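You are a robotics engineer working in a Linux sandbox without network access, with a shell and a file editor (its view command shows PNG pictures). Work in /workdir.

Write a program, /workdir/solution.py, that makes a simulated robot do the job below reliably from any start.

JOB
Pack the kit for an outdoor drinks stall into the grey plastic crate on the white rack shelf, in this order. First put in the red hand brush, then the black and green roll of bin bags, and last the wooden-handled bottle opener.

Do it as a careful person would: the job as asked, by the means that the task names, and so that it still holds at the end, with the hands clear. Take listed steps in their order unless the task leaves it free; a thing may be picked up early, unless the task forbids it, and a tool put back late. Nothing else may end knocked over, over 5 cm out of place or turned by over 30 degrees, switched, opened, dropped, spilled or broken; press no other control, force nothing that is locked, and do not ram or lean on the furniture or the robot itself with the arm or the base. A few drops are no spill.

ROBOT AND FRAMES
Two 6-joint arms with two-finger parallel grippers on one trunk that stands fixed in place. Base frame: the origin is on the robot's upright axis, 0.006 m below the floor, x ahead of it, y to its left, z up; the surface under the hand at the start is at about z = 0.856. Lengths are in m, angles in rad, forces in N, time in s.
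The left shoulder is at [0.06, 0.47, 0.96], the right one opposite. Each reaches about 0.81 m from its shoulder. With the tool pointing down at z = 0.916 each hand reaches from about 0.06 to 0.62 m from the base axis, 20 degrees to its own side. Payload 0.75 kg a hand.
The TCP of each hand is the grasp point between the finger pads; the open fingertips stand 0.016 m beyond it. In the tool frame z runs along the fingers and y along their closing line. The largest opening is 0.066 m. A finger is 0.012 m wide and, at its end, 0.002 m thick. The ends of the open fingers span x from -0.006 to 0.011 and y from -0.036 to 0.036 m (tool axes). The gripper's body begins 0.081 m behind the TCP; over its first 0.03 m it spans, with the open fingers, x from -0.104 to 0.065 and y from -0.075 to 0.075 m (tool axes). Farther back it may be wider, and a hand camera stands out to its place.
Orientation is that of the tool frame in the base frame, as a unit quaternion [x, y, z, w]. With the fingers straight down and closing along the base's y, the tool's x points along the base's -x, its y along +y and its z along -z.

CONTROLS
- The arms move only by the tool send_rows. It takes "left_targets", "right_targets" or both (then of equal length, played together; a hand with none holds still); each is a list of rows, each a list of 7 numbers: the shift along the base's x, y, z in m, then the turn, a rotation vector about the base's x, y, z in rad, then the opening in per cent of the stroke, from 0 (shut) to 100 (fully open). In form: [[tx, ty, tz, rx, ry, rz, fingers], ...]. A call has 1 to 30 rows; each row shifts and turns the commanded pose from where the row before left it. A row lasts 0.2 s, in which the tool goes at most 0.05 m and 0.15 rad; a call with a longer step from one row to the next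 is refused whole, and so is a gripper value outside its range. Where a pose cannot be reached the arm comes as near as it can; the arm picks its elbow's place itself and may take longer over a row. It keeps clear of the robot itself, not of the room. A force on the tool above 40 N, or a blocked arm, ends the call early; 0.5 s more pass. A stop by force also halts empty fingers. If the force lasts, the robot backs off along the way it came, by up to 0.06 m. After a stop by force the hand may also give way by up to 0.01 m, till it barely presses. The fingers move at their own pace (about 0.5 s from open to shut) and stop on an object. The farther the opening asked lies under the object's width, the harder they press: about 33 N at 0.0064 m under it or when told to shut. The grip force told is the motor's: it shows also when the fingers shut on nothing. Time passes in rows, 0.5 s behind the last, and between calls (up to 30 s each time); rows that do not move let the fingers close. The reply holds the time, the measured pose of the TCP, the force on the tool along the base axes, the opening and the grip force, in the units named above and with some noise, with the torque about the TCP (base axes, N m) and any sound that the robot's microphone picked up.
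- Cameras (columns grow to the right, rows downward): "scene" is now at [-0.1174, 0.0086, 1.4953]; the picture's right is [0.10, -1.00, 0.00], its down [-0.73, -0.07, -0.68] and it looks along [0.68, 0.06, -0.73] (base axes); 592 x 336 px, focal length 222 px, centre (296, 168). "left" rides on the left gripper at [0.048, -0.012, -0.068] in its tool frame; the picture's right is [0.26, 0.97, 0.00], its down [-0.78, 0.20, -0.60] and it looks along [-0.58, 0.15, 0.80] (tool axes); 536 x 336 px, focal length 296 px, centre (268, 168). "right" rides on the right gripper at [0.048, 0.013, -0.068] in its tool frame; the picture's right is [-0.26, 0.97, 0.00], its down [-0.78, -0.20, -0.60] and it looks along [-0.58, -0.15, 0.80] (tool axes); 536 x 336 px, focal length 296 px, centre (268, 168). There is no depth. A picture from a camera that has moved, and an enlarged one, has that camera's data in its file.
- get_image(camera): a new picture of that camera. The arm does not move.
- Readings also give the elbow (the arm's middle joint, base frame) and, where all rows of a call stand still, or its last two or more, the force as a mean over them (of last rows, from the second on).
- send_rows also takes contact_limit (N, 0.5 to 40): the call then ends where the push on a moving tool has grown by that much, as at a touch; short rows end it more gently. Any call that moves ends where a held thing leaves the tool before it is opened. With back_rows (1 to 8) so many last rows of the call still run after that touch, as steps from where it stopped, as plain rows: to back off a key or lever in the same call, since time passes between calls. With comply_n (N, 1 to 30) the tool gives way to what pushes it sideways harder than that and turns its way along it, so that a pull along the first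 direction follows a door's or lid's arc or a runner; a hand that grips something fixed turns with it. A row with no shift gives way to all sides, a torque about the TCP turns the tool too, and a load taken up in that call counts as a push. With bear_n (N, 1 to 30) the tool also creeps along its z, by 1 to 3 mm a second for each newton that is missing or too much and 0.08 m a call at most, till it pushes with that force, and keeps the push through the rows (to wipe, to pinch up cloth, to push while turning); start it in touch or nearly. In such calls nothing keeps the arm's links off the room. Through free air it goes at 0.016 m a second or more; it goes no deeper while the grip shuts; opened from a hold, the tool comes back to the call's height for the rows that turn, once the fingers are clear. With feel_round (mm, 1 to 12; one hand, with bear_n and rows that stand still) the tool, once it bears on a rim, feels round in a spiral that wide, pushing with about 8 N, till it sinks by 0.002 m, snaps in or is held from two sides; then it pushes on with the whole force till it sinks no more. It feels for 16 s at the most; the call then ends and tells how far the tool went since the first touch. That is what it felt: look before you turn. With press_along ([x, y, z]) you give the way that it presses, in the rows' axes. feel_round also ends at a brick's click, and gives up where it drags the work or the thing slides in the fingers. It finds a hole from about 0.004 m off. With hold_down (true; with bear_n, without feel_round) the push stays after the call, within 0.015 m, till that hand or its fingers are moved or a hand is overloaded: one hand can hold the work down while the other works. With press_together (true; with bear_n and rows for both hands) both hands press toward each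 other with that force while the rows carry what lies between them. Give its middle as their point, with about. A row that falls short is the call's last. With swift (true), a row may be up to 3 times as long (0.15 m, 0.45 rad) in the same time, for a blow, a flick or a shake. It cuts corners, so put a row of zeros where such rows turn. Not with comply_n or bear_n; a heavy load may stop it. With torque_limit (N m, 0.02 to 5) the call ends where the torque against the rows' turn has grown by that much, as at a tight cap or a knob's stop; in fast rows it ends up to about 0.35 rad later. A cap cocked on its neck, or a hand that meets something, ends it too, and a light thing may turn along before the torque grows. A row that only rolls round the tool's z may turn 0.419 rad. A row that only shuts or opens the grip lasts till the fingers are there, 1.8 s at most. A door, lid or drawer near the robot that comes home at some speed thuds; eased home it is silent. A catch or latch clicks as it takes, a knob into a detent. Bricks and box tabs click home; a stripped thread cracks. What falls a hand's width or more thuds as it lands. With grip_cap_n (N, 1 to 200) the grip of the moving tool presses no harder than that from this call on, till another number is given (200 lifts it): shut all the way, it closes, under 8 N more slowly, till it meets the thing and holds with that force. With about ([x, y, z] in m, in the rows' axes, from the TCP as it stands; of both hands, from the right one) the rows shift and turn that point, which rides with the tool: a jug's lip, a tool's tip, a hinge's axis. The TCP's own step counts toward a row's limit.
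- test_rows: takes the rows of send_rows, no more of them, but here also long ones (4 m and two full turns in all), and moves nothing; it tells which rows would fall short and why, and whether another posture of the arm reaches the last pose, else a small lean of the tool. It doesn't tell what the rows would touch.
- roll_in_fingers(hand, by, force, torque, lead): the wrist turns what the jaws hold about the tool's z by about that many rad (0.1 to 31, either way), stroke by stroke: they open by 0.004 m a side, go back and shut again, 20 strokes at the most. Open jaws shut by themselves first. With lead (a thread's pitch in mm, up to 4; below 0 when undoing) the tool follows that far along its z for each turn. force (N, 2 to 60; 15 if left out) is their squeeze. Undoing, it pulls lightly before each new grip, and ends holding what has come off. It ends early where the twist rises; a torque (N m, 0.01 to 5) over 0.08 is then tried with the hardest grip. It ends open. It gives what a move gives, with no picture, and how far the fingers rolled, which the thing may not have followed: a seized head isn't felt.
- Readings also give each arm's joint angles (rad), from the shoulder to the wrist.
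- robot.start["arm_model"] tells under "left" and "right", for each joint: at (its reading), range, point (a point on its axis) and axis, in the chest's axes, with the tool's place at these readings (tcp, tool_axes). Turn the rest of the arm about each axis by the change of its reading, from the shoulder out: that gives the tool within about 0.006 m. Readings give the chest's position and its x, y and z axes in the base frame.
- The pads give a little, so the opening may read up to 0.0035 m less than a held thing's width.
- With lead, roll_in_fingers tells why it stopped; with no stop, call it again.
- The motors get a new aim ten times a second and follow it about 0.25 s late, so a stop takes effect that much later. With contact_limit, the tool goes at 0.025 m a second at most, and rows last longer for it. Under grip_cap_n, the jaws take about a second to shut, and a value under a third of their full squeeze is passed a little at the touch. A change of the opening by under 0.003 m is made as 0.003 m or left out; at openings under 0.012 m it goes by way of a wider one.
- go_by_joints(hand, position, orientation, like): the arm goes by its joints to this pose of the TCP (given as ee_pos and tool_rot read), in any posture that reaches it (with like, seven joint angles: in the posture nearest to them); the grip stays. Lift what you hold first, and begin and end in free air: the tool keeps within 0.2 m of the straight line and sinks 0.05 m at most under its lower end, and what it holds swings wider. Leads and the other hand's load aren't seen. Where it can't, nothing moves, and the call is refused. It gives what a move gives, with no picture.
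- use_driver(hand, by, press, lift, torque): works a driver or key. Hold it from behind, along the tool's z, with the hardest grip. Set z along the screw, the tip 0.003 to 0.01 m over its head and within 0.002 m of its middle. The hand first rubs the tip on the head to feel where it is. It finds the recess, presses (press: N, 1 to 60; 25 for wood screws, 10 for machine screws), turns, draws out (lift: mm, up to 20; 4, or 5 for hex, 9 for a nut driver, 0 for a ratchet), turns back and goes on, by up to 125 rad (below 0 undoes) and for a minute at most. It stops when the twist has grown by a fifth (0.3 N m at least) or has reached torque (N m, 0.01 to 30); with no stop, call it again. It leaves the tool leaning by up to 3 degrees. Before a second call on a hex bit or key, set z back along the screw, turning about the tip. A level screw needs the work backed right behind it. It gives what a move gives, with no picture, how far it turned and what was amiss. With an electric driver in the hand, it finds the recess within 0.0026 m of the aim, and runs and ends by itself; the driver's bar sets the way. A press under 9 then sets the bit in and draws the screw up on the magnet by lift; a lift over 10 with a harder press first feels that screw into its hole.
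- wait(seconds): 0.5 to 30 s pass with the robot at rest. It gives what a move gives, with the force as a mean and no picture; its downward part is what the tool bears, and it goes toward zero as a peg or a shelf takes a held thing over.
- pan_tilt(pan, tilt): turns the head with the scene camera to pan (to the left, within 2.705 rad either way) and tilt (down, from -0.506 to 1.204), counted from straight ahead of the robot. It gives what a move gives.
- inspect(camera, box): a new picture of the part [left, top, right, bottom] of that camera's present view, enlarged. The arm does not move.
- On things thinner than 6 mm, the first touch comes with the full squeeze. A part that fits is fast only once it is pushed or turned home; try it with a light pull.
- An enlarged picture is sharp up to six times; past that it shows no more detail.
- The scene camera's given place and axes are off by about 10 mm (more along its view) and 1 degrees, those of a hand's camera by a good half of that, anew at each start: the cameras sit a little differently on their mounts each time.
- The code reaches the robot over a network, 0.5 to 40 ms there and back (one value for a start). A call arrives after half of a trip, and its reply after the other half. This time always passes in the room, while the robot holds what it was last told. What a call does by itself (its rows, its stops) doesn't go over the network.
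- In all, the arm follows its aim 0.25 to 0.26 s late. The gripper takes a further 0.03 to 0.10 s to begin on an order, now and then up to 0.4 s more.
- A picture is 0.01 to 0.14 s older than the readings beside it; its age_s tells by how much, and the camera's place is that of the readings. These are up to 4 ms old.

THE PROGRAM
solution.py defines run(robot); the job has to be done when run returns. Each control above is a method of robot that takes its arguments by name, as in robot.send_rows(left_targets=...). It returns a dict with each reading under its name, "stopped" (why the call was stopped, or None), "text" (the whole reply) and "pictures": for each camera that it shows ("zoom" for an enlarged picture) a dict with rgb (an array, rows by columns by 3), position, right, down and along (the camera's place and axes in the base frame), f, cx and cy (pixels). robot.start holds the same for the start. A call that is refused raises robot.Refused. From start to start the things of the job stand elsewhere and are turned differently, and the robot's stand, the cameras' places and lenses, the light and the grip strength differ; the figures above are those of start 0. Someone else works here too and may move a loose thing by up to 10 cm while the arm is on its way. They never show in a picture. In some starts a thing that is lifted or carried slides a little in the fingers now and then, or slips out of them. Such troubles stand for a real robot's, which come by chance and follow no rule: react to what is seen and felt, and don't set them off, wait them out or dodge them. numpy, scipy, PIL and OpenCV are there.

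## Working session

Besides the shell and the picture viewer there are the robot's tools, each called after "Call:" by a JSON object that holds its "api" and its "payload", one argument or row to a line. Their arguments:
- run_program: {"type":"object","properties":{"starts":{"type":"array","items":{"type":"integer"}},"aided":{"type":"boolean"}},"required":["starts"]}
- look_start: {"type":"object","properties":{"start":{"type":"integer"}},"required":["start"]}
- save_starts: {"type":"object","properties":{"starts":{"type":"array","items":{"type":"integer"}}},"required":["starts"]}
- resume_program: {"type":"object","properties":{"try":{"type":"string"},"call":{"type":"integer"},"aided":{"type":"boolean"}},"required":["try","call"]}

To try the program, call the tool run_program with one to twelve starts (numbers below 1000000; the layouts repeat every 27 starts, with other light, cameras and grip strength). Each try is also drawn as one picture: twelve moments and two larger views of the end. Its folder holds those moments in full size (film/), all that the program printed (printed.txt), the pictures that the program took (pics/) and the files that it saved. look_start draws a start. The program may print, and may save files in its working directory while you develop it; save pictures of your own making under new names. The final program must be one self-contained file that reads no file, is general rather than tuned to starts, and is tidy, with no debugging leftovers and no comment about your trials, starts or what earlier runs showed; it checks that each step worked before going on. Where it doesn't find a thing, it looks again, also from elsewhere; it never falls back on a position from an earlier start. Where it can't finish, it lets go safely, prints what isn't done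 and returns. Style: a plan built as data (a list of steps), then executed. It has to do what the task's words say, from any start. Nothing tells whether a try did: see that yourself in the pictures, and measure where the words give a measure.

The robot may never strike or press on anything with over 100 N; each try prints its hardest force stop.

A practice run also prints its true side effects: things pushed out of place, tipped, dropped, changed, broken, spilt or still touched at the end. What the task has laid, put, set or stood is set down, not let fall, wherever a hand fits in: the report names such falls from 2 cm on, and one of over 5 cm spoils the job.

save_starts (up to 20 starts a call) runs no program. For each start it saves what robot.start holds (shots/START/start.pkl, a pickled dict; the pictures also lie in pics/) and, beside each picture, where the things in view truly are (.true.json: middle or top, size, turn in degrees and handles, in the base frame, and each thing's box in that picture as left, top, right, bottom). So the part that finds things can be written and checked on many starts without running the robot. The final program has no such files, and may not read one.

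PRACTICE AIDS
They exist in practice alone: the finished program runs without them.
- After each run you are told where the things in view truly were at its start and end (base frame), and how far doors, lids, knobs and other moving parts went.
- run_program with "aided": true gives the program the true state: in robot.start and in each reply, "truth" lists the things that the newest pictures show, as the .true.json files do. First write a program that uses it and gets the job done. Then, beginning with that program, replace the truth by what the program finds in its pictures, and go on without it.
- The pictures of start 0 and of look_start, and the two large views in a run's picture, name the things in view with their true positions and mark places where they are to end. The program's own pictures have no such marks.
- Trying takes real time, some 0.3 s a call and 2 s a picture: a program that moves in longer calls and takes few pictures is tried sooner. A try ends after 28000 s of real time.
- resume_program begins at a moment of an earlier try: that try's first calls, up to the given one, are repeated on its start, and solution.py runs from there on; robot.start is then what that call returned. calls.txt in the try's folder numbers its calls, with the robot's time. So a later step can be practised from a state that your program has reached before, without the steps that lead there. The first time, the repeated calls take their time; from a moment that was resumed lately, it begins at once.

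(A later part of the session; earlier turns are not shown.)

```bash
cd /workdir && cat parts/50_plan.py
```

```text
# ---------------------------------------------------------------- choosing grips, spots and ways

HOVER = 0.045
RELAY_COST = 5
SLIDE_COST = 7
HOPELESS = 80.0
BARRED = 300.0
SPOTS = 1000
DROP_LEANS = span(0.6, 0.15)
LAYING_LEANS = np.array([-0.85, -0.75, -0.65, -0.55, 0.55, 0.65, 0.75, 0.85])


def tightness(gap):
    """The cost of passing something this closely."""
    return np.exp(np.minimum((0.02 - gap) / 0.006, 12))


@functools.cache
def grips_for(kind):
    """Each grip as the tool's position and rotation in the thing's frame, its cost and its family.

    The grips of one family differ only in how the fingers lean.
    """
    leans = span(kind.max_lean, 0.15)
    index, pitch, flip, lean = grid(range(len(kind.grip_points)), span(kind.max_pitch, 0.175), (0, np.pi), leans).T
    points = np.array(kind.grip_points)[index.astype(int)]
    cost = (15 * norm(points - points[0]) + (pitch / 0.8) ** 2 + 2 * (pitch / kind.max_pitch) ** 8
            + (lean / 0.3) ** 2 + 15 * (np.abs(lean) > 0.7))
    return points, about(X, lean) @ about(Y, pitch) @ about(Z, flip) @ DOWN, cost, np.arange(len(lean)) // len(leans)


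def lift_direction(rotation):
    """The most upward direction in the plane between the fingers."""
    return unit(Z - rotation[..., 2:, 1] * rotation[..., 1])


def opening(kind, picking):
    return min(STROKE, kind.grip_width + (0.03 if picking or kind.laid else 0.014))


def held_spheres(kind, grip):
    """A held thing's spheres in the tool frame."""
    points, rotations = grips_for(kind)[:2]
    body = thing_spheres(kind)
    centres = (body[:, :3] - points[:, None]) @ rotations
    return np.dstack([centres, np.broadcast_to(body[:, 3], centres.shape[:2])])[grip]


def loaded_spheres(kind, grip):
    return np.concatenate([hand_spheres(kind.grip_width), held_spheres(kind, grip)])


@dataclass
class Options:
    """Ways for one hand to take or leave a thing that rests at pose, one per row."""
    pose: np.ndarray
    spot: np.ndarray
    grip: np.ndarray
    lean: np.ndarray
    position: np.ndarray
    rotation: np.ndarray
    cost: np.ndarray

    def __getitem__(self, rows):
        return Options(*(column[rows] for column in vars(self).values()))

    def __len__(self):
        return len(self.cost)

    @classmethod
    def merged(cls, parts):
        return cls(*(np.concatenate(columns) for columns in zip(*(vars(part).values() for part in parts))))

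    def plus(self, cost):
        return replace(self, cost=self.cost + cost)

    def best_per(self, key):
        order = np.argsort(self.cost)
        order = order[np.isfinite(self.cost[order])]
        return self[order[np.sort(np.unique(key[order], return_index=True)[1])]]

    def least(self, key, count):
        table = np.full(count, np.inf)
        np.minimum.at(table, key, self.cost)
        return table


def options_at(room, hand, kind, poses, grips, picking=False, leans=(0.0,), laying=False):
    """All reachable ways to pick a thing up from, or set it down at, the given poses.

    It may be set down leaning; it is laid on its side by leaning it on its foot's edge past its balance.
    """
    points, rotations, grip_cost, _ = grips_for(kind)
    spot, grip, lean = grid(range(len(poses)), grips, leans).T
    spot, grip = spot.astype(int), grip.astype(int)
    frame = about(Z, poses[spot, 3])
    leaned = frame @ about(X, lean)
    _, width, height = kind.size
    if laying:
        pivot, rest = (np.sign(lean)[:, None] * Y * size / 2 for size in (width, height))
        cost = 5 * (LAYING_LEANS[-1] - np.abs(lean))
    else:
        pivot = rest = np.broadcast_to(Z * height / 2, (len(lean), 3))
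        cost = (lean / 0.4) ** 2
    position = poses[spot, :3] + (frame @ rest[..., None] + leaned @ (points[grip] - pivot)[..., None])[..., 0]
    found = Options(poses[spot], spot, grip, lean, position, leaned @ rotations[grip], cost + grip_cost[grip])
    found = found[within_reach(hand, found.position, found.rotation, MAX_ROLL - 0.2)]
    found = found.plus((np.maximum(posture(hand, found.position, found.rotation)[2] - 0.55, 0) / 0.03) ** 2)
    centres, radii = arm_spheres(hand, found.position, found.rotation, hand_spheres(opening(kind, picking)))
    above = centres[..., 2] - radii - found.pose[:, 2:3]
    lift = np.maximum(0, -above.min(-1))[:, None]
    found.position += lift * Z
    found = found.plus(tightness(room.gap(centres + lift[:, None] * Z, radii, kind.name))
                       + tightness((above + lift)[:, radii > 0.015].min(-1) + 0.005) + 60 * lift[:, 0])
    return found[found.cost < 60]


def with_way_in(room, hand, kind, found):
    """The options with the cost of lowering the thing past the crate's rim added."""
    spheres, held = hand_spheres(opening(kind, False)), held_spheres(kind, found.grip)
    gap = room.gap(moved(held, found.position, found.rotation), held[..., 3], kind.name)
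    for rise in (0.0, 0.05, 0.1, 0.15):
        position = found.position + HOVER * lift_direction(found.rotation) + rise * Z
        rotation = eased(hand, position, found.rotation)
        gap = np.minimum(gap, room.gap(*arm_spheres(hand, position, rotation, spheres), kind.name))
        gap = np.minimum(gap, room.gap(moved(held, position, rotation), held[..., 3], kind.name))
    tilt = np.arccos(np.clip((rotation[..., 2] * found.rotation[..., 2]).sum(-1), -1, 1))
    return found.plus(tightness(gap) + (tilt / 0.7) ** 2)


@functools.cache
def crate_spots(hand, kind, crate):
    """Poses on the crate's floor at which a thing fits between the walls, densest on the hand's side."""
    spots = grid(span(0.16, 0.01), span(0.11, 0.01), [CRATE_FLOOR], np.radians(np.arange(0, 360, 15)))
    cosine, sine = np.abs(np.cos(spots[:, 3])), np.abs(np.sin(spots[:, 3]))
    length, width, _ = kind.size
    extent = np.column_stack([length * cosine + width * sine, length * sine + width * cosine]) / 2
    spots = spots[(np.abs(spots[:, :2]) + np.maximum(extent, 0.03) < CRATE_INNER - 0.014).all(1)]
    spots = np.column_stack([placed(spots[:, :3], crate), spots[:, 3] + crate[3]])
    distance = norm(spots[:, :2] - SHOULDER[hand][:2])
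    order = np.argsort(np.maximum(distance, 0.58) + 0.2 * np.random.default_rng(0).random(len(spots)))
    return spots[order[distance[order] < 0.63 + length / 2][:SPOTS]]


def relay_spots(room, kind):
    """Free poses on the shelf between the two arms, and the cost of each."""
    spots = grid(np.arange(0.2, 0.52, 0.02), span(0.18, 0.03), [room.shelf], np.radians(np.arange(0, 360, 22.5)))
    spots = spots[np.all([norm(spots[:, :2] - shoulder[:2]) < 0.72 for shoulder in SHOULDER.values()], 0)]
    body = thing_spheres(kind)
    centres, depth = placed(body[:, :3], spots), room.behind_edge(spots)
    gap = np.min([room.gap(centres, body[:, 3], kind.name) - 0.005, depth - 0.027,
                  room.behind_edge(centres).min(1) + 0.015], 0)
    free = (np.abs(local(spots[:, :3], room.crate)[:, :2]) > CRATE_OUTER).any(1) & (gap > 0.008)
    run_out = depth / (np.abs(np.sin(spots[:, 3] - room.rack[3])) + 0.01)
    cost = tightness(gap) + 20 * np.exp(-depth / 0.04) + 10 * kind.rolls * np.exp(-run_out / 0.04)
    return spots[free], cost[free]


def packed_kind(kind, lean=1.0):
    return kind.laid[int(lean < 0)] if kind.laid else kind


class Planner:
    """Chooses where each thing goes and which hand takes it there."""

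    def __init__(self, room, cache=None):
        self.room = room
        self.cache = {} if cache is None else cache

    def drops(self, hand, kind, grips):
        """Ways to set a thing down in the crate with the given grips, beside what lies there already."""
        room = self.room
        found = Options.merged([self.drops_in_empty_crate(hand, kind, grip) for grip in np.unique(grips)])
        packed = [thing for name, thing in room.things.items() if name != kind.name and room.in_crate(thing.pose)]
        return found.plus(self.crowding(self.swept(kind, found), packed)) if packed else found

    def drops_in_empty_crate(self, hand, kind, grip):
        key = (hand, kind, grip, tuple(self.room.crate))
        if key not in self.cache:
            empty = Room(self.room.crate, self.room.rack)
            found = options_at(empty, hand, kind, crate_spots(hand, packed_kind(kind), key[-1]), [grip], False,
                               LAYING_LEANS if kind.laid else DROP_LEANS, bool(kind.laid))
            found = found[found.cost < found.least(found.spot, SPOTS)[found.spot] + 2]
            self.cache[key] = with_way_in(empty, hand, kind, found)
        return self.cache[key]

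    @staticmethod
    def swept(kind, found):
        """Spheres of the opened hand and of the thing set down; things may lie close."""
        spheres, body = hand_spheres(opening(kind, False)), thing_spheres(packed_kind(kind))
        centres = [moved(spheres, found.position, found.rotation), placed(body[:, :3], found.pose)]
        return np.concatenate(centres, 1), np.concatenate([spheres[:, 3] - 0.006, body[:, 3] - 0.008])

    @staticmethod
    def crowding(swept, things):
        centres, radii = swept
        return sum(tightness((thing_distance(centres, thing) - radii).min(-1)) for thing in things)

    def ways_to_hold(self, hand, thing):
        """How a hand may come by a thing: its own picks, and the other hand's relays with its picks from there."""
        room, kind, grips = self.room, thing.kind, range(len(grips_for(thing.kind)[0]))
        own, others = (options_at(room, side, kind, thing.pose[None], grips, True) for side in (hand, OTHER[hand]))
        spots, spot_cost = relay_spots(room, kind)
        down = options_at(room, OTHER[hand], kind, spots, others.best_per(grips_for(kind)[3][others.grip]).grip[:8])
        down = down.plus(others.least(others.grip, len(grips))[down.grip] + spot_cost[down.spot] + RELAY_COST)
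        down = down.best_per(down.spot)
        down = down[down.cost < own.cost.min(initial=60) + 20]
        return own, others, down, options_at(room, hand, kind, down.pose, grips, True)

    def prospects(self, hand, kind, ways):
        """A hand's drops with its promising grips, and what it costs to come by the grip of each."""
        (own, _, down, up), family = ways, grips_for(kind)[3]
        found = Options.merged([own, up.plus(down.cost[up.spot])])
        costs, best = found.least(found.grip, len(family)), found.least(family[found.grip], len(family))
        promising = (costs < best[family] + 1) & (costs < costs.min() + 25)
        drops = self.drops(hand, kind, [costs.argmin(), *np.flatnonzero(promising)])
        return drops, costs[drops.grip]

    def outlooks(self, kinds):
        """For each thing after the first, the best way to each spot in the crate once the earlier ones are gone."""
        room, found = self.room, []
        for number, kind in enumerate(kinds):
            things = {name: thing for name, thing in room.things.items() if all(name != k.name for k in kinds[:number])}
            if number and kind.name in things:
                later, thing = Planner(Room(room.crate, room.rack, things), self.cache), things[kind.name]
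                prospects = (later.prospects(hand, thing.kind, later.ways_to_hold(hand, thing)) for hand in self.packers())
                best = Options.merged([drops.plus(costs).best_per(drops.spot) for drops, costs in prospects])
                best = best[best.cost < HOPELESS]
                found.append((packed_kind(thing.kind), best, self.swept(thing.kind, best)))
        return found

    def packers(self):
        """The hands that may reach the crate's floor."""
        gaps = {hand: box_distance(*local(at, self.room.crate)[:2], CRATE_INNER - 0.05) for hand, at in SHOULDER.items()}
        return [hand for hand, gap in gaps.items() if gap <= max(0.6, min(gaps.values()))]

    def cost_of_rest(self, outlooks, newest):
        """The least cost of packing the remaining things once one more lies in the crate."""
        narrowed = []
        for kind, found, (centres, radii) in outlooks:
            found = found.plus(self.crowding((centres, radii), [newest]))
            narrowed.append((kind, found[found.cost < HOPELESS], (centres[found.cost < HOPELESS], radii)))
        if not narrowed:
            return 0.0
        kind, found, _ = narrowed[0]
        least = HOPELESS * len(narrowed)
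        for row in np.argsort(found.cost)[:40]:
            if found.cost[row] < least:
                least = min(least, found.cost[row] + self.cost_of_rest(narrowed[1:], Thing(kind, found.pose[row])))
        return least

    def with_rest(self, kind, drops, costs, outlooks):
        """The drops with the cost of packing the later things beside them."""
        rest = np.full(SPOTS, np.inf)
        for option in drops.plus(costs).best_per(drops.spot)[:150 if outlooks[1:] else 400]:
            rest[option.spot] = self.cost_of_rest(outlooks, Thing(packed_kind(kind), option.pose))
        return drops.plus(rest[drops.spot])

    def moves(self, kinds, relay_penalty):
        """Cost, hand, pick and drop of the moves that take the first thing to the crate or a relay, best first."""
        thing, outlooks, found = self.room.things[kinds[0].name], self.outlooks(kinds), []
        count = len(grips_for(thing.kind)[0])
        for hand in self.packers():
            ways = own, others, down, up = self.ways_to_hold(hand, thing)
            drops = self.with_rest(thing.kind, *self.prospects(hand, thing.kind, ways), outlooks)
            onward = up.plus(drops.least(drops.grip, count)[up.grip]).least(up.spot, len(down))
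            for mover, picks, goals in ((hand, own, drops.plus(own.least(own.grip, count)[drops.grip])),
                                        (OTHER[hand], others, down.plus(onward + relay_penalty))):
                found += [(goal.cost, mover, picks[np.argmax(picks.grip == goal.grip)], goal)
                          for goal in goals.best_per(goals.grip)[:6]]
        return sorted(found, key=lambda move: move[0])

    def best_move(self, name, moves):
        """The hand, the pick and the drop of the move that is best with its way counted in."""
        kind, best = self.room.things[name].kind, (np.inf, None)
        for cost, hand, pick, drop in moves:
            if cost < best[0] - 1.5:
                cost += route(self.room, hand, raised(pick), raised(drop), loaded_spheres(kind, pick.grip), name)[0]
                best = min(best, (cost, (hand, pick, drop)), key=lambda choice: choice[0])
        if best[1] is None:
            raise Trouble(f"neither hand can move the {name} from where it lies")
        return best[1]


def least_cost(moves):
    return moves[0][0] if moves else np.inf


def leg(start, end, laps=0):
    """Poses from one to the next; laps adds whole turns about the vertical."""
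    (p0, r0), (p1, r1) = start, end
    change = r1 @ r0.T
    yaw = np.arctan2(change[1, 0] - change[0, 1], change[0, 0] + change[1, 1])
    yaw -= laps * np.copysign(2 * np.pi, yaw)
    tilt = turn_between(r0, about(Z, -yaw) @ r1)
    count = int(max(norm(p1 - p0) / 0.015, (abs(yaw) + norm(tilt)) / 0.08)) + 1
    share = np.arange(1, count + 1) / count
    return p0 + share[:, None] * (p1 - p0), about(Z, share * yaw) @ turn(share[:, None] * tilt) @ r0


def ways_between(room, hand, start, end, loaded):
    """Ways up, across and down between two poses; a load may be drawn further over the shelf as it rises."""
    (p0, r0), (p1, r1) = start, end
    lowest = max(p0[2], p1[2])
    heights = [lowest] + [z for z in room.shelf + np.arange(0.12, 0.37, 0.03) if z > lowest + 0.01]
    corner = np.array([p0[0], p1[1], 0]) if p0[0] < p1[0] else np.array([p1[0], p0[1], 0])
    homeward = np.array([unit((SHOULDER[hand] - p) * [1, 1, 0]) for p in (p0, p1)])
    slants = [back * homeward for back in (0.0, 0.3, -0.12)]
    if loaded:
        slants += [(slope * about(Z, room.rack[3]) @ X, down) for slope in (0.2, 0.35, 0.5) for _, down in slants[:2]]
    for height, slant, laps, bulge in itertools.product(heights, slants, (0, 1), (0.0, 0.5)):
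        tops = [p + (height - p[2]) * (Z + aside) for p, aside in zip((p0, p1), slant)]
        across, turning = leg((tops[0], r0), (tops[1], r1), laps)
        share = np.arange(1, len(across) + 1)[:, None] / len(across)
        across = across + bulge * np.sin(np.pi * share) * (corner - (p0 + p1) / 2) * [1, 1, 0]
        legs = [leg(start, (tops[0], r0)), (across, turning), leg((tops[1], r1), end)]
        yield [np.concatenate(part) for part in zip(*legs)]


def route(room, hand, start, end, spheres, carried=None):
    """The cost and the poses of the best way between two poses; a thing that slips should land on the shelf."""
    best = (np.inf, None)
    for positions, wanted in ways_between(room, hand, start, end, bool(carried)):
        rotations = eased(hand, positions, wanted)
        roll = posture(hand, positions, rotations)[4]
        cost = BARRED * (np.sum(~within_reach(hand, positions, rotations, 3.02)) + 20 * np.sum(np.abs(np.diff(roll)) > 1))
        if cost >= best[0]:
            continue
        centres, radii = arm_spheres(hand, positions, rotations, spheres)
        gaps = np.minimum(room.gap(centres, radii, carried), (centres[..., 2] - radii).min(-1) - room.shelf + 0.005)
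        from_ends = np.minimum(norm(positions - start[0]), norm(positions - end[0]))
        cost += tightness(gaps).max() + tightness(gaps - 0.04 * np.minimum(from_ends, 0.25)).sum() / 8
        cost += norm(np.diff(positions, axis=0)).sum() + 0.3 * norm(turn_between(wanted, rotations)).max()
        if carried:
            bounce = 0.02 + 0.25 * (positions[:, 2] - room.shelf)
            cost += 0.4 * np.exp(-room.behind_edge(positions).clip(min=0) / bounce).sum()
        if cost < best[0]:
            best = (cost, (positions, rotations))
    return best


def raised(option, height=HOVER):
    return option.position + height * lift_direction(option.rotation), option.rotation


def viewpoint(room, hand, positions, rotations, target, distance, angle):
    """Of the given poses, the one that has a point best at a distance from the hand's camera and an angle to the fingers."""
    reached = eased(hand, positions, rotations)
    sight = target - positions - reached @ HAND_CAMERA
    cost = (norm(unit(sight) - reached @ about(Y, -angle) @ Z) / (0.3 * angle)) ** 2 + (np.log(norm(sight) / distance) / 0.2) ** 2
    cost += norm(turn_between(rotations, reached)) + 10 * (1 + unit(sight)[:, 2])
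    cost += tightness(room.gap(*arm_spheres(hand, positions, reached, hand_spheres(STROKE))) - 0.01)
    best = np.where(within_reach(hand, positions, reached), cost, np.inf).argmin()
    return positions[best], reached[best]


def look_pose(room, hand, thing, pick):
    """A pose above a pick from which the hand's camera looks steeply on the thing's nearer end."""
    along = about(Z, thing.pose[3]) @ X
    along *= np.sign(along @ pick.rotation[:, 0])
    reach = ((placed(np.concatenate(thing.kind.looks.body), thing.pose) - pick.position) @ along).max()
    offsets = grid(np.arange(-0.08, 0.18, 0.01), (0.06, 0.075, 0.09, 0.105))
    positions = pick.position + offsets @ [along, lift_direction(pick.rotation)]
    return viewpoint(room, hand, positions, np.repeat(pick.rotation[None], len(offsets), 0),
                     pick.position + min(reach, 0.11) * along, 0.15, 0.34)


def lookout_pose(room, hand, target):
    """A pose above the crate's rim from which the hand looks down on a point of the shelf."""
    reach, yaw = grid(np.arange(0.2, 0.6, 0.03), span(2.7, 0.3)).T
    positions = SHOULDER[hand] + reach[:, None] * unit((target - SHOULDER[hand]) * [1, 1, 0])
    positions[:, 2] = room.shelf + 0.26
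    return viewpoint(room, hand, positions, about(Z, yaw) @ DOWN, target, 0.35, 0.5)


RIM_OPENING = 0.05


def rim_grip(room, shift):
    """The cost, the hand and the pose of the best grip on the rim for sliding the crate."""
    way, half = local(room.crate[:3] + shift, room.crate)[:2], (CRATE_INNER + CRATE_OUTER) / 2
    wall = np.argmax(np.abs(way) / half)
    limit = np.where(np.arange(2) == wall, half, half - 0.05)
    point = np.clip(way * half[wall] / abs(way[wall]), -limit, limit)
    side, pitch, lean, flip = grid((-1, 1), span(0.7, 0.175), span(0.3, 0.1), (0, np.pi)).T
    positions = placed(np.column_stack([side[:, None] * point, np.full(len(side), CRATE_HEIGHT - 0.008)]), room.crate)
    rotations = (about(Z, room.crate[3] + (1 - wall) * np.pi / 2) @ about(X, lean) @ about(Y, pitch)
                 @ about(Z, flip) @ DOWN)
    spheres, choices = hand_spheres(RIM_OPENING), []
    for hand in SHOULDER:
        cost = (pitch / 0.5) ** 2 + (lean / 0.15) ** 2
        cost += tightness(room.gap(*arm_spheres(hand, positions, rotations, spheres[spheres[:, 3] > 0.015])))
        for share in (0, 1):
            cost[~within_reach(hand, positions + share * shift + 0.01 * Z, rotations, MAX_ROLL - 0.2)] = np.inf
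        choices.append((cost.min(), hand, positions[cost.argmin()], rotations[cost.argmin()]))
    return min(choices, key=lambda choice: choice[0])


def free_shifts(room):
    """Shifts of the crate that keep it on the shelf and off everything around it."""
    bodies = [(placed(thing_spheres(thing.kind)[:, :3], thing.pose), thing_spheres(thing.kind)[:, 3])
              for thing in room.things.values() if not room.in_crate(thing.pose)]

    def clearances(shift):
        after = Room(room.crate + [*shift, 0], room.rack)
        hull = crate_hull(after.crate, 0)
        depths = room.behind_edge(hull)
        return np.array([(after.crate_distance(centres) - radii).min() for centres, radii in bodies]
                        + [room.rack_distance(hull).min(), depths.min() - 0.03, SHELF_DEPTH - depths.max()])

    needed = np.minimum(clearances(np.zeros(3)) - 0.003, 0.02)
    shifts = [about(Z, angle) @ X * length for length, angle in grid((0.04, 0.08), np.radians(np.arange(0, 360, 45)))]
    return [shift for shift in shifts if (clearances(shift) >= needed).all()]


def helpful_shift(room, kinds, cost, relay_penalty):
    """How to slide the crate if what is left to pack costs too much where it stands; else None."""
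    if cost < 12 + 13 * len(kinds):
        return None
    best = (0.8 * cost, None)
    for shift in free_shifts(room):
        effort = SLIDE_COST + 30 * norm(shift) + rim_grip(room, shift)[0]
        if effort < best[0]:
            after = Room(room.crate, room.rack, {name: replace(thing) for name, thing in room.things.items()})
            after.move_crate(room.crate + [*shift, 0])
            effort += rim_grip(after, -shift)[0] + least_cost(Planner(after).moves(kinds, relay_penalty))
            best = min(best, (effort, shift), key=lambda choice: choice[0])
    return best[1]
```

```bash
cd /workdir && cat parts/60_body.py parts/65_eyes.py
```

```text
# ---------------------------------------------------------------- the robot

class Slipped(Trouble):
    """The held thing left the fingers."""


class Stopped(Trouble):
    """The arm was stopped by force."""


def led(hand, positions, rotations, lead):
    """Commands that lead the poses by the play which friction leaves in shoulder and elbow.

    lead is how far these two joints are led at the first pose; the last lead is returned too.
    """
    elbow, wrist = posture(hand, positions, rotations)[:2]
    outward = (wrist - SHOULDER[hand]) * [1, 1, 0]
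    upper, fore = (np.arctan2(link[:, 2], (link * unit(outward)).sum(1))
                   for link in (elbow - SHOULDER[hand], wrist - elbow))
    leads = [lead]
    for change, reach in zip(np.diff([upper, fore - upper]).T, norm(outward)[1:]):
        leads.append(np.clip(leads[-1] + [8, 3] * change, -0.002, [0.075 * reach, 0.011]))
    for pivot, angle in zip((elbow, SHOULDER[hand]), np.transpose(leads)[::-1]):
        raising = turn(np.cross(unit(outward), Z) * angle[:, None])
        positions, rotations = pivot + (raising @ (positions - pivot)[..., None])[..., 0], raising @ rotations
    return positions, rotations, leads[-1]


def paced(positions, rotations, pace):
    """Poses along a way, one for each row, that start and end gently."""
    shifts, turns = np.diff(positions, axis=0), turn_between(rotations[:-1], rotations[1:])
    lengths = np.maximum(norm(shifts) / 0.03, norm(turns) / 0.13) + 1e-6
    marks = np.concatenate([[0], np.cumsum(lengths)])
    count = int(marks[-1] / pace) + (3 if marks[-1] > pace else 1)
    speeds = np.minimum(np.minimum(np.arange(1, count + 1), np.arange(count, 0, -1)), 3)
    stops = np.concatenate([[0], np.cumsum(speeds)]) / speeds.sum() * marks[-1]
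    index = np.clip(np.searchsorted(marks, stops) - 1, 0, len(lengths) - 1)
    share = ((stops - marks[index]) / lengths[index])[:, None]
    return positions[index] + share * shifts[index], turn(share * turns[index]) @ rotations[index]


class Arm:
    """One arm's controls in terms of poses and openings."""

    def __init__(self, body, hand):
        self.body, self.hand = body, hand
        self.opening = STROKE
        self.lead = np.zeros(2)

    def reading(self, name):
        return np.array(self.body.now[f"{self.hand}_{name}"])

    @property
    def pose(self):
        return self.reading("ee_pos"), Rotation.from_quat(self.reading("tool_rot")).as_matrix()

    def send(self, steps):
        """Play the steps, split where they are too long for a row, and come to rest."""
        fingers = float(np.clip(100 * self.opening / STROKE, 0, 100))
        rows = []
        for step in [*steps, np.zeros(6), np.zeros(6)]:
            parts = int(max(norm(step[:3]) / 0.049, norm(step[3:]) / 0.149)) + 1
            rows += [[*map(float, step / parts), fingers]] * parts
        for first in range(0, len(rows), 30):
            stopped = self.body.call("send_rows", **{self.hand + "_targets": rows[first:first + 30]})["stopped"]
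            if stopped:
                self.lead = np.zeros(2)
                raise (Slipped if "left the tool" in stopped else Stopped)(stopped)

    def feels_friction(self):
        """In an arm that is nearly straight, friction reads as a large force along it."""
        _, wrist, stretch, _, _ = posture(self.hand, *self.pose)
        return stretch > 0.55 and norm(np.cross(self.reading("force"), unit(wrist - SHOULDER[self.hand]))) < 22

    def follow(self, positions, rotations, pace=1.0):
        """Move from the measured pose through the given ones."""
        for tries_left in range(4, -1, -1):
            way = [np.concatenate([[now], coming]) for now, coming in zip(self.pose, (positions, rotations))]
            points, frames, self.lead = led(self.hand, *paced(*way, pace), self.lead)
            try:
                return self.send(np.column_stack([np.diff(points, axis=0), turn_between(frames[:-1], frames[1:])]))
            except Stopped:
                if not (tries_left and self.feels_friction()):
                    raise
            position, rotation = self.pose
            done = np.argmin(norm(positions - position) + 0.2 * norm(turn_between(rotation, rotations)))
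            positions, rotations, pace = positions[done:], rotations[done:], pace * 0.7

    def go(self, position, rotation, pace=1.0):
        positions, rotations = leg(self.pose, (position, rotation))
        self.follow(positions, eased(self.hand, positions, rotations), pace)

    def rise(self, height):
        position, rotation = self.pose
        self.go(position + height * lift_direction(rotation), rotation, 0.3)

    def set_fingers(self, width, stages=1):
        start = self.reading("width")
        for self.opening in np.linspace(start, width, stages + 1)[1:]:
            self.send([])

    def touch(self, position, rotation, above, below):
        """Come down on a pose in small steps till the hand stalls; whether it did."""
        step = 0.004
        self.go(position + above * Z, rotation, 0.4)
        heights, forces = [self.pose[0][2]], [self.reading("force")[2]]
        while heights[-1] > position[2] - below:
            self.go(self.pose[0] - step * Z, self.pose[1])
            heights.append(self.pose[0][2])
            forces.append(self.reading("force")[2])
            stalled = len(heights) > 3 and heights[-4] - heights[-1] <= step
            if heights[-2] - heights[-1] <= step / 3 and (stalled or forces[-1] - min(forces[-3:]) > 18):
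                pressed = np.sum(step + np.diff(heights[-4:]))
                self.send([np.concatenate([(pressed - 0.001) * Z, np.zeros(3)])])
                return True
        return False


class Body:
    """The robot's arms, head and cameras, and its newest readings."""

    def __init__(self, robot):
        self.robot = robot
        self.now = dict(robot.start)
        self.arms = {hand: Arm(self, hand) for hand in SHOULDER}
        self.mount = {camera: np.zeros(6) for camera in ("scene", *SHOULDER)}
        self.finger_edges = {hand: edge_field(View.of(robot.start["pictures"][hand]).rgb) for hand in SHOULDER}
        self.first_view = View.of(robot.start["pictures"]["scene"])
        self.first_head = robot.start["head pan, tilt"]

    def call(self, control, **arguments):
        try:
            reply = getattr(self.robot, control)(**arguments)
        except self.robot.Refused as refusal:
            raise Trouble(f"{control} was refused: {refusal}") from None
        self.now.update(reply)
        return reply

    def turn_head(self, pan, tilt):
        if norm(np.subtract(self.now["head pan, tilt"], (pan, tilt))) > 0.01:
            self.call("pan_tilt", pan=float(pan), tilt=float(np.clip(tilt, -0.5, 1.2)))

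    def look_at(self, points):
        """An enlarged view of the head camera that takes in the given points."""
        (pan, tilt), (first_pan, first_tilt) = self.now["head pan, tilt"], self.first_head
        turned = about(Z, pan) @ about(Y, tilt - first_tilt) @ about(Z, -first_pan)
        whole = self.first_view
        lever = 0.1 * whole.axes[:, 2]
        whole = replace(whole, axes=turned @ whole.axes, position=whole.position + turned @ lever - lever)
        pixels = whole.mounted(self.mount["scene"]).project(np.asarray(points))
        low = np.clip(pixels.min(0), 0, whole.size - 40)
        high = np.clip(pixels.max(0), low + 40, whole.size)
        reply = self.call("inspect", camera="scene", box=[int(value) for value in (*low, *high)])
        return View.of(reply["pictures"]["zoom"]).mounted(self.mount["scene"])

    def hand_view(self, hand):
        """A view of a hand's camera, placed by where all its pictures so far show the open fingers."""
        view, arm = View.of(self.call("get_image", camera=hand)["pictures"][hand]), self.arms[hand]
        if arm.reading("width") > STROKE - 0.001:
            self.finger_edges[hand] += edge_field(view.rgb)
            self.mount[hand] = hand_camera_offset(hand, view, self.finger_edges[hand], *arm.pose)
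        return view.mounted(self.mount[hand])


# ---------------------------------------------------------------- looking

HEAD_POSES = ((0.0, 0.8), (-0.5, 0.7), (0.5, 0.7))
WORK_AREA = np.array([[0.17, 0.42, 0.9], [0.2, -0.58, 0.85], [0.9, 0.4, 1.05]])
WIDE_AREA = np.array([[0.08, 0.55, 0.9], [0.1, -0.75, 0.85], [1.0, 0.55, 1.05], [1.0, -0.75, 1.05]])
SURE_CONTRAST = 0.55


class Eyes:
    """Keeps the room up to date with what the cameras show."""

    def __init__(self, body):
        self.body = body
        self.room = None

    def overviews(self):
        """Views of the shelf: of the work area first, then wider ones from other head poses."""
        for head, area in [(HEAD_POSES[0], WORK_AREA)] + [(head, WIDE_AREA) for head in HEAD_POSES]:
            self.body.turn_head(*head)
            yield self.body.look_at(area)

    def survey(self):
        """Find the crate, the shelf's edge and the post, and calibrate the head camera on the crate."""
        for view in self.overviews():
            try:
                crate, mount = self.measure_crate(view)
                edge = find_edge(view.mounted(mount), crate)
                post = find_post(view.mounted(mount), crate[2], edge)
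            except Trouble as trouble:
                print(f"Looking again: {trouble}")
                continue
            self.body.mount["scene"] = mount
            self.room = Room(crate, rack_pose(post, crate[2], edge))
            return self.room
        raise Trouble("the crate and its shelf were not found")

    def measure_crate(self, view):
        _, crate = search_crate(view, np.array([0.6, 0.08, 0.85]), 0.24, np.arange(0, np.pi, 0.06))
        sight = crate[:3] + CRATE_HEIGHT / 2 * Z - view.position
        pan, tilt, views = np.arctan2(sight[1], sight[0]), np.arctan2(-sight[2], norm(sight[:2])), []
        for head in ((pan + 0.85, tilt + 0.1), (pan, tilt - 0.34), (pan - 0.85, tilt + 0.1), (0, tilt + 0.36), HEAD_POSES[0]):
            self.body.turn_head(*head)
            views.append(self.body.look_at(crate_hull(crate, 0.018)))
        crate, mount = fit_crate(views, crate)
        if np.mean([crate_support(view.mounted(mount), crate) for view in views]) < 0.4:
            raise Trouble("the crate is not to be seen clearly")
        return crate, mount

    def crate_moved(self):
        """Look at the crate and follow it if it stands elsewhere now."""
        crate = self.room.crate
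        self.body.turn_head(*HEAD_POSES[0])
        view = self.body.look_at(crate_hull(crate, 0.06))
        here = crate_support(view, crate)
        if here > 0.5:
            return False
        _, rough = search_crate(view, crate[:3], 0.12, crate[3] + span(0.42, 0.06))
        rough[:3] = view.on_plane(view.project(rough[:3] + 0.1 * Z), crate[2] + 0.1) - 0.1 * Z
        support, pose = max((settle_crate(view, guess) for guess in (crate, rough)), key=lambda item: item[0])
        if support < max(0.25, here + 0.08) or norm((pose - crate) * [1, 1, 0, 0.2]) < 0.004:
            return False
        self.room.move_crate(pose)
        return True

    def on_shelf(self, point):
        room = self.room
        beside_post = -local(point, room.rack)[1]
        return -0.06 < room.behind_edge(point) < FREE_DEPTH and 0.06 < beside_post < FREE_WIDTH and not room.in_crate(point)

    def candidates(self, clues, kind):
        """What may be the thing on the shelf, the likeliest first."""
        shelf, last, found = self.room.shelf, self.room.things.get(kind.name), []
        for point, yaw in clues.bars(kind, shelf, np.array([0.5, -0.1]), 0.6, 10):
            thing = self.on_shelf(point) and clues.thing_at(last.kind if last else kind, shelf, point, yaw)
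            if thing and clues.marked_share(thing) > 0.02 and clues.contrast(thing) > 0.3:
                strayed = ramp(norm(thing.pose[:2] - last.pose[:2]), 0.12, 0.3) if last else 0
                found.append((clues.contrast(thing) - 0.2 * strayed, thing))
        return [thing for _, thing in sorted(found, key=lambda item: -item[0])]

    def clues(self, view, distance, hand=None):
        fingers = list(finger_shapes(hand, *self.body.arms[hand].pose)) if hand else []
        return Clues(view, distance, [crate_hull(self.room.crate, 0.004)] + fingers)

    def examined(self, guess):
        """The thing as an enlarged picture shows it; None if the guess was something else."""
        kind = guess.kind
        view = self.body.look_at(placed(grid(*[(-0.5, 0.5)] * 2, (0, 0.5)) * (np.array(kind.size) + 0.11), guess.pose))
        clues = self.clues(view, norm(guess.pose[:3] - view.position))
        thing = clues.thing_at(kind, self.room.shelf, guess.middle, guess.pose[3])
        return thing if clues.contrast(thing) > SURE_CONTRAST and clues.marked_share(thing) > 0.02 else None

    def locate(self, kinds):
        """Find the things on the shelf with the head camera; the first of them, or None if it isn't there."""
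        kind, things = kinds[0], self.room.things
        self.crate_moved()
        for view in self.overviews():
            clues, found = self.clues(view, 0.85), {}
            for sought in kinds:
                for guess in self.candidates(clues, sought)[:3]:
                    last = things.get(sought.name)
                    unmoved = sought is not kind and last and norm(guess.pose[:2] - last.pose[:2]) < 0.015
                    thing = last if unmoved else self.examined(guess)
                    if thing:
                        found[sought.name] = thing
                        break
            things.update(found)
            if kind.name in found:
                return found[kind.name]
        return None

    def glimpse(self, hand, kind):
        """Look for a thing with a hand's camera, on the shelf and in the crate."""
        view = self.body.hand_view(hand)
        clues = self.clues(view, 0.4, hand)
        found = [thing for thing in self.candidates(clues, kind) if clues.contrast(thing) > SURE_CONTRAST
                 and view.shows(view.project(thing.pose[:3]), 30)]
        thing = found[0] if found else self.sighted_in_crate(clues, kind)
        if thing:
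            self.room.things[kind.name] = thing
        return thing

    def sighted_in_crate(self, clues, kind):
        """The thing roughly as it lies in the crate; None if too little of its colour shows there."""
        view, room, kind = clues.view, self.room, packed_kind(kind)
        floor = room.shelf + CRATE_FLOOR
        points = view.on_plane(np.argwhere(clues.maps[kind.looks.mark] > 0.7)[:, ::-1], floor + 0.6 * kind.size[2])
        points = points[(np.abs(local(points, room.crate)[:, :2]) < CRATE_INNER).all(1)]
        if np.sum(((points - view.position) @ view.axes[:, 2] / view.f) ** 2) < kind.looks.least_mark:
            return None
        direction = np.linalg.eigh(np.cov(points[:, :2].T))[1][:, -1]
        return Thing(kind, np.array([*points[:, :2].mean(0), floor, np.arctan2(direction[1], direction[0])]))

    def confirm(self, hand, kind):
        """Whether the hand that has let go of a thing sees it lie in the crate."""
        return self.sighted_in_crate(Clues(self.body.hand_view(hand), 0.2), kind) is not None

    def close_up(self, hand, thing):
        """A thing as it lies against the hand's fingers; None if it isn't there or lies otherwise."""
        view = self.body.hand_view(hand)
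        clues = self.clues(view, norm(thing.middle - view.position), hand)
        across, head = about(Z, thing.pose[3]) @ Y, self.body.first_view.position
        guesses = [replace(in_line(kind, head, thing.middle + shift * across, *thing.pose[2:]), scale=thing.scale)
                   for kind in WAYS_OF_LYING[thing.kind.name] for shift in span(0.024, 0.012)]
        seen = max((clues.fitted(guess, (0.015, 0.02, 0.003, 0.08, 0)) for guess in guesses),
                   key=lambda fit: clues.score(fit) + 6 * (fit.kind is thing.kind))
        seen.pose[2] = thing.pose[2]
        if clues.contrast(seen) < 0.4:
            return None
        if seen.kind is not thing.kind:
            self.room.things[thing.kind.name] = seen
        return seen if seen.kind is thing.kind and norm((seen.pose - thing.pose) * [1, 1, 0, 0.1]) < 0.04 else None

    def side_error(self, hand, thing):
        """How far a thing just under the fingers lies to the side of its pose; None if it is gone."""
        view = self.body.hand_view(hand)
        clues = self.clues(view, norm(thing.middle - view.position), hand)
        seen, across = clues.fitted(thing, (0.004, 0.01, 0.003, 0.05, 0)), about(Z, thing.pose[3]) @ Y
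        error = (seen.middle - thing.middle) @ across
        slid = norm(clues.fitted(thing, (0.03, 0.01, 0.003, 0.05, 0)).middle - thing.middle)
        there = clues.contrast(seen) > 0.3 and abs(error) < 0.02 and slid < 0.042
        return error * across if there else None
```

```bash
cd /workdir && cat parts/70_job.py; cat dev/logger.py
```

```text
# ---------------------------------------------------------------- the job

ORDER = (BRUSH, ROLL, OPENER)
ATTEMPTS = 14
MAX_SLIDES = 4


class Job:
    """The steps of the job; each one checks its result and raises Trouble if it failed."""

    def __init__(self, robot):
        self.body = Body(robot)
        self.arms = self.body.arms
        self.eyes = Eyes(self.body)
        self.room = self.planner = None
        self.held = None
        self.missed = []
        self.relays = 0
        self.stations = []

    def clear_view(self):
        for hand, arm in self.arms.items():
            arm.go(PARK[hand], DOWN)

    def survey(self):
        self.room = self.eyes.survey()
        self.planner = Planner(self.room)
        self.stations = [self.room.crate[:3]]

    def way(self, arm, end, spheres, carried=None):
        cost, poses = route(self.room, arm.hand, arm.pose, end, spheres, carried)
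        if cost >= BARRED:
            raise Trouble(f"the {arm.hand} hand has no clear way to its goal")
        return poses

    def travel(self, arm, end):
        arm.follow(*self.way(arm, end, hand_spheres(arm.opening)))

    def park(self):
        """Bring the hands back out of the view; one that is hindered first rises a little."""
        for hand, arm in self.arms.items():
            for tries_left in range(5, -1, -1):
                if norm(arm.pose[0] - PARK[hand]) < 0.04:
                    break
                cost, poses = route(self.room, hand, arm.pose, (PARK[hand], DOWN), hand_spheres(arm.opening))
                try:
                    if cost < BARRED or not tries_left:
                        arm.follow(*poses)
                    else:
                        arm.rise(0.04)
                except Trouble:
                    if not tries_left:
                        raise
                    arm.rise(0.03)

    def look_out(self, kind, place):
        hand = min(SHOULDER, key=lambda side: norm(SHOULDER[side] - place))
        self.arms[hand].opening = STROKE
        self.travel(self.arms[hand], lookout_pose(self.room, hand, place))
        thing = self.eyes.glimpse(hand, kind)
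        self.park()
        return thing

    def sightings(self, kinds):
        """What the cameras show of the first thing, from the likeliest view on; None where they miss it."""
        room, last = self.room, self.room.things.get(kinds[0].name)
        if last and room.in_crate(last.pose):
            yield self.look_out(kinds[0], last.pose[:3])
        yield self.eyes.locate(kinds)
        places = [room.crate[:3] + shift for shift in (0.1 * Y, -0.15 * Y, -0.35 * Y, 0.1 * Y - 0.25 * X)]
        for place in ([last.pose[:3]] if last else []) + places:
            yield self.look_out(kinds[0], place)

    def find(self, kinds):
        thing = next(filter(None, self.sightings(kinds)), None)
        if thing is None:
            raise Trouble(f"the {kinds[0].name} is nowhere to be seen")
        return thing

    def slide_crate(self, shift):
        """Take the crate by its rim and slide it over the shelf."""
        cost, hand, position, rotation = rim_grip(self.room, shift)
        if not np.isfinite(cost):
            raise Trouble("the crate's rim is out of reach")
        arm, up = self.arms[hand], lift_direction(rotation)
        arm.opening = RIM_OPENING
        self.travel(arm, (position + 0.06 * up, rotation))
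        if self.eyes.crate_moved():
            return
        for height in (0.03, 0.0):
            arm.go(position + height * up, rotation, 0.4)
        arm.set_fingers(0.02)
        try:
            for _ in range(2):
                arm.go(position + shift, rotation, 0.15)
        finally:
            self.release(arm, RIM_OPENING)
            self.park()
            self.eyes.crate_moved()

    def doubt(self, thing):
        """Give up a pick at which the hand's camera misses the thing, unless the head has twice seen it stay there."""
        if sum(norm(pose[:2] - thing.pose[:2]) < 0.01 for pose in self.missed) < 2:
            self.missed.append(thing.pose)
            raise Trouble(f"the {thing.kind.name} does not lie as it was seen")

    def aim(self, arm, thing, pick):
        """Bring the open fingers over a thing; the thing and the pick as the hand's camera sees them."""
        arm.opening = STROKE
        self.travel(arm, look_pose(self.room, arm.hand, thing, pick))
        seen = self.eyes.close_up(arm.hand, thing)
        if seen is None:
            self.doubt(thing)
            seen = thing
        twist = about(Z, seen.pose[3] - thing.pose[3])
        pick = replace(pick, position=seen.pose[:3] + twist @ (pick.position - thing.pose[:3]),
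                       rotation=twist @ pick.rotation)
        arm.go(*raised(pick), 0.4)
        error = self.eyes.side_error(arm.hand, seen)
        if error is None:
            self.doubt(thing)
            return seen, pick
        return replace(seen, pose=seen.pose + [*error, 0]), replace(pick, position=pick.position + error)

    @staticmethod
    def straddle(arm, kind, pick):
        """Lower the open fingers around a thing; one that ends near the shelf feels for it beside the thing."""
        arm.opening = opening(kind, True)
        arm.go(*raised(pick, HOVER - 0.005), 0.4)
        closing = pick.rotation[:, 1] * np.copysign(1, pick.rotation[2, 1])
        lower_tip, across = TIP * pick.rotation[:, 2] - arm.opening / 2 * closing, unit(closing * [1, 1, 0])
        if pick.position[2] + lower_tip[2] > pick.pose[2] + 0.007:
            for height in (0.02, 0.0):
                arm.go(*raised(pick, height), 0.4)
            return
        overhang = max(0, kind.grip_width / 2 + lower_tip @ across)
        if not arm.touch(pick.position - overhang * across, pick.rotation, 0.016, 0.025):
            raise Trouble(f"the fingers found no shelf beside the {kind.name}")
        if overhang > 0.003:
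            arm.go(np.append(pick.position[:2], arm.pose[0][2]), pick.rotation, 0.2)

    @staticmethod
    def check_grip(arm, kind, least_share=0.55):
        if not least_share * kind.grip_width < arm.reading("width") < kind.grip_width + 0.012:
            raise Slipped(f"the {kind.name} is not in the fingers")

    def take(self, arm, thing, pick):
        kind, (seen, pick) = thing.kind, self.aim(arm, thing, pick)
        self.straddle(arm, kind, pick)
        if arm.opening > STROKE - 0.003 and self.eyes.side_error(arm.hand, seen) is None:
            self.doubt(thing)
        arm.set_fingers(0)
        self.check_grip(arm, kind, 0.75)
        self.held = (arm, kind, pick)
        arm.go(*raised(pick), 0.25)
        self.check_grip(arm, kind)

    def put(self, arm, kind, drop):
        """Carry the held thing to a drop, set it down by touch and let go of it."""
        into_crate = self.room.in_crate(drop.pose)
        positions, rotations = self.way(arm, raised(drop), loaded_spheres(kind, drop.grip), kind.name)
        top = np.flatnonzero(positions[:, 2] > positions[:, 2].max() - 1e-4)[-1]
        arm.follow(positions[:top + 1], rotations[:top + 1], 0.7)
        if into_crate and self.eyes.crate_moved():
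            drops = self.planner.drops(arm.hand, kind, [drop.grip])
            drops = drops[drops.cost < 25]
            if not len(drops):
                raise Trouble("the crate was moved out of reach")
            return self.put(arm, kind, drops[drops.cost.argmin()])
        onward = min(top + 2, len(positions) - 1)
        arm.follow(positions[onward:], rotations[onward:], 0.5)
        self.check_grip(arm, kind)
        if not arm.touch(drop.position, drop.rotation, 0.022, 0.035):
            raise Trouble(f"nothing bears the {kind.name} where it was to be set down")
        laying = into_crate and kind.laid
        self.held = None
        self.room.things[kind.name] = Thing(packed_kind(kind, drop.lean) if laying else kind, drop.pose)
        self.release(arm, opening(kind, False), 3)

    @staticmethod
    def release(arm, width, stages=1):
        arm.set_fingers(width, stages)
        arm.rise(0.06)

    def free_hands(self):
        """Put back what is still held, open the fingers and park the arms."""
        if self.held:
            arm, kind, pick = self.held
            try:
                self.check_grip(arm, kind)
                self.put(arm, kind, pick)
            except Slipped:
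                self.room.things[kind.name] = Thing(kind, np.array([*arm.pose[0][:2], *pick.pose[2:]]))
            except Trouble:
                arm.touch(*arm.pose, 0.0, arm.pose[0][2] - self.room.shelf)
            finally:
                self.held = None
        for arm in self.arms.values():
            if arm.opening == 0:
                self.release(arm, min(STROKE, arm.reading("width") + 0.02))
        self.park()

    def advance(self, thing, kinds):
        """Make the next move towards packing a thing; whether it is seen in the crate after it."""
        moves = self.planner.moves(kinds, 15 * self.relays)
        shift = helpful_shift(self.room, kinds, least_cost(moves), 15 * self.relays) if len(self.stations) <= MAX_SLIDES else None
        if shift is not None:
            self.stations.append(self.room.crate[:3])
            self.slide_crate(shift)
            return False
        hand, pick, drop = self.planner.best_move(thing.kind.name, moves)
        self.take(self.arms[hand], thing, pick)
        self.put(self.arms[hand], thing.kind, drop)
        if self.room.in_crate(self.room.things[thing.kind.name].pose):
            return self.eyes.confirm(hand, thing.kind)
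        self.relays += 1
        return False

    def pack(self, kind):
        kinds, self.relays = ORDER[ORDER.index(kind):], 0
        for _ in range(ATTEMPTS):
            thing = self.find(kinds)
            try:
                packed = self.room.in_crate(thing.pose) or self.advance(thing, kinds)
            except Trouble as trouble:
                print(f"Looking again: {trouble}")
                packed = False
            self.free_hands()
            if packed:
                return
        raise Trouble(f"the {kind.name} is still outside the crate")

    def return_crate(self):
        """Slide the crate back the way it came if it has left its place."""
        self.eyes.crate_moved()
        for station in self.stations[::-1]:
            for _ in range(3):
                if norm(station - self.room.crate[:3]) > 0.025:
                    self.slide_crate(station - self.room.crate[:3])
        del self.stations[1:]
        if norm(self.stations[0] - self.room.crate[:3]) > 0.04:
            raise Trouble("the crate is not back in its place")


PLAN = [("move the arms out of the view", Job.clear_view),
        ("find the crate", Job.survey),
        *[(f"put the {kind.name} into the crate", Job.pack, kind) for kind in ORDER],
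        ("leave the crate in its place", Job.return_crate),
        ("clear the hands", Job.free_hands)]


def run(robot):
    job = Job(robot)
    for number, (_, action, *arguments) in enumerate(PLAN):
        try:
            action(job, *arguments)
        except Trouble as trouble:
            print(f"Stopped: {trouble}. Not done: " + "; ".join(step[0] for step in PLAN[number:-1]))
            try:
                if job.room:
                    job.free_hands()
                    job.return_crate()
            except Trouble as further:
                print(f"Could not tidy up: {further}")
            return
    print("The brush, the bin bags and the opener are in the crate.")

import pickle, traceback, time, zlib
np.set_printoptions(precision=3,suppress=True,linewidth=200)
LOG=[]; TR={}; OUT=[None]; TAG=['']; JOB=[None]; _print=print
def say(*a): _print(*a,file=OUT[0],flush=True)
def print(*a): _print(*a); say('PRINT',*a)
def tp(n):
    t=TR[n]; return np.array([*t['centre'][:2],TR['order crate']['foot_top_z'][0],np.radians(t['yaw'])])
def mm(v): return '['+' '.join('%.0f'%(1000*x) for x in np.ravel(v))+']'
def hook(cls,name,before=None,after=None):
    old=getattr(cls,name); static=isinstance(cls.__dict__[name],staticmethod)
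    def new(*a,**k):
        if before: before(*a,**k)
        r=old(*a,**k)
        if after: after(r,*a,**k)
        return r
    setattr(cls,name,staticmethod(new) if static else new)
def _called(r,B,c,**k):
    for t in r.get('truth',[]): TR[t['name']]=t
    if r['pictures']: LOG.append(dict(tag=TAG[0],pics=r['pictures'],truth=dict(TR),seen=[t['name'] for t in r.get('truth',[])],now={k:v for k,v in B.now.items() if k not in('pictures','truth','arm_model')},mount=dict(B.mount),
        room=JOB[0].room and dict(crate=JOB[0].room.crate,rack=JOB[0].room.rack,things={n:(t.kind.size,t.kind.grip_points,t.pose) for n,t in JOB[0].room.things.items()})))
    if r['stopped']: say('  STOPPED t=%.0f'%r['t'],r['stopped'][:70],[(mm(a.pose[0]),'%.3f'%posture(h,*a.pose)[2],a.reading('force')) for h,a in B.arms.items() if h in r['stopped']])
    for l in r['text'].split('\n'):
        if any(w in l for w in('short','sound','heard','thud')): say('  TEXT',l[:150])
hook(Body,'call',after=_called)
hook(Job,'__init__',before=lambda j,r:JOB.__setitem__(0,j))
def _name(a):
    for x in a:
        x=x[0] if isinstance(x,tuple) else x; n=getattr(getattr(x,'kind',x),'name','')
        if n: return n
    return ''
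def terr(t):
    n=t.kind.name
    if n not in TR: return mm(t.pose)
    p=tp(n); return '%s%.0f'%(mm(local(t.pose[:3],p)[:2]),np.degrees(wrap(t.pose[3]-p[3],np.pi if t.kind.rolls else 2*np.pi)))+(' k%d/%d'%(WAYS_OF_LYING[n].index(t.kind),TR[n]['tilt']) if n==BRUSH.name else '')
def _seen(r,n,a):
    TAG.pop(0)
    if n=='survey': say('SURVEY',mm((r.crate-tp('order crate'))[:3]) if TR else mm(r.crate),mm(r.rack))
    elif n=='crate_moved': r and say('  CRATE',mm((JOB[0].room.crate-tp('order crate'))[:2]) if TR else mm(JOB[0].room.crate))
    elif n=='confirm':
        k=a[1]; d=JOB[0].room.things[k.name]
        if not r: say('  UNCONFIRMED')
        if TR: t=TR[k.name]; say('  rest',mm(local(np.array(t['centre']),d.pose)),'%.0f'%np.degrees(wrap(np.radians(t['yaw'])-d.pose[3],np.pi)),'tilt',t['tilt'],'crate',mm(tp('order crate')-C0[0]))
    else: say('  eye',n[0].upper()+('NONE' if r is None else '%.0f'%(1000*norm(r)) if n=='side_error' else terr(r)))
    if n=='locate' and TR: C0[0]=tp('order crate')
C0=[None]
for _n in ('survey','locate','close_up','confirm','crate_moved','side_error','glimpse'):
    hook(Eyes,_n,lambda e,*a,_n=_n:TAG.insert(0,_n+' '+_name(a)),lambda r,e,*a,_n=_n:_seen(r,_n,a))
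hook(Eyes,'examined',lambda e,g:TAG.insert(0,'examined '+g.kind.name),lambda r,e,g:(TAG.pop(0),r or say('  REJ',g.kind.name[:4],terr(g))))
def _move(r,pl,th,*a):
    h,p,d=r; k=pl.room.things[th].kind
    say('t=%.0f'%JOB[0].body.now['t'],k.name,h,'crate' if pl.room.in_crate(d.pose) else 'relay','cost %.0f/%.0f'%(p.cost,d.cost),'pitch %.0f'%np.degrees(np.arcsin(grips_for(k)[1][p.grip][0,2])),'lean %.2f %.2f'%(abs(np.arcsin(grips_for(k)[1][p.grip][2,1])),d.lean),'exp',mm((Z*k.size[2]/2-grips_for(k)[0][p.grip])@grips_for(k)[1][p.grip]),'from',mm(p.pose),'to',mm(d.pose))
hook(Planner,'best_move',after=_move)
TOUCH=[None]
def _t0(a,p,R,*x): TOUCH[0]=(p,Z,[])
def _t1(r,a,*x): say('  touch',' '.join(TOUCH[0][2]),'str %.3f'%posture(a.hand,*a.pose)[2],'err',mm(a.pose[0]-x[0])); TOUCH[0]=None
hook(Arm,'touch',_t0,_t1)
hook(Arm,'send',after=lambda r,a,s:TOUCH[0] and TOUCH[0][2].append('%.0f(%.0f)'%((a.pose[0]-TOUCH[0][0])@TOUCH[0][1]*1000,a.reading('force')[2])))
hook(Job,'slide_crate',lambda j,s:say('SLIDE',mm(s),'%.1f'%rim_grip(j.room,s)[0],rim_grip(j.room,s)[1],mm(j.room.crate)),lambda r,j,s:say('  slid',mm(j.room.crate)))
def rel(tag,a,k):
    if not TR: return say('  ',tag,'w',mm(a.reading('width')))
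    TAG[0]='rel'; p,R=a.pose; a.body.look_at(p+grid((-.25,.25),(-.25,.25),(-.05,.15))); LOG.pop(); t=TR[k.name]
    say('  ',tag,'rel',mm((np.array(t['centre'])-p)@R),'tilt',t['tilt'],'foot',mm(t['foot_top_z'][0]-tp('order crate')[2]),'w',mm(a.reading('width')))
CUR=[None]
hook(Job,'take',lambda j,a,t,p:CUR.__setitem__(0,t.kind),lambda r,j,a,t,p:rel('lifted',a,t.kind))
hook(Job,'release',lambda a,*x:a.opening==0 and rel('down',a,CUR[0]))
_run=run
def run(robot):
    OUT[0]=open('out.txt','w')
    for t in robot.start.get('truth',[]): TR[t['name']]=t
    pickle.dump({h:np.asarray(p['rgb'],np.uint8) for h,p in robot.start['pictures'].items()},open('start.pkl','wb'))
    try: _run(robot)
    except Exception: say(traceback.format_exc()[-900:])
    for e in LOG:
        for p in e['pics'].values(): p['rgb']=np.asarray(p['rgb'],np.uint8)
    pickle.dump(LOG,open('log.pkl','wb'))
```

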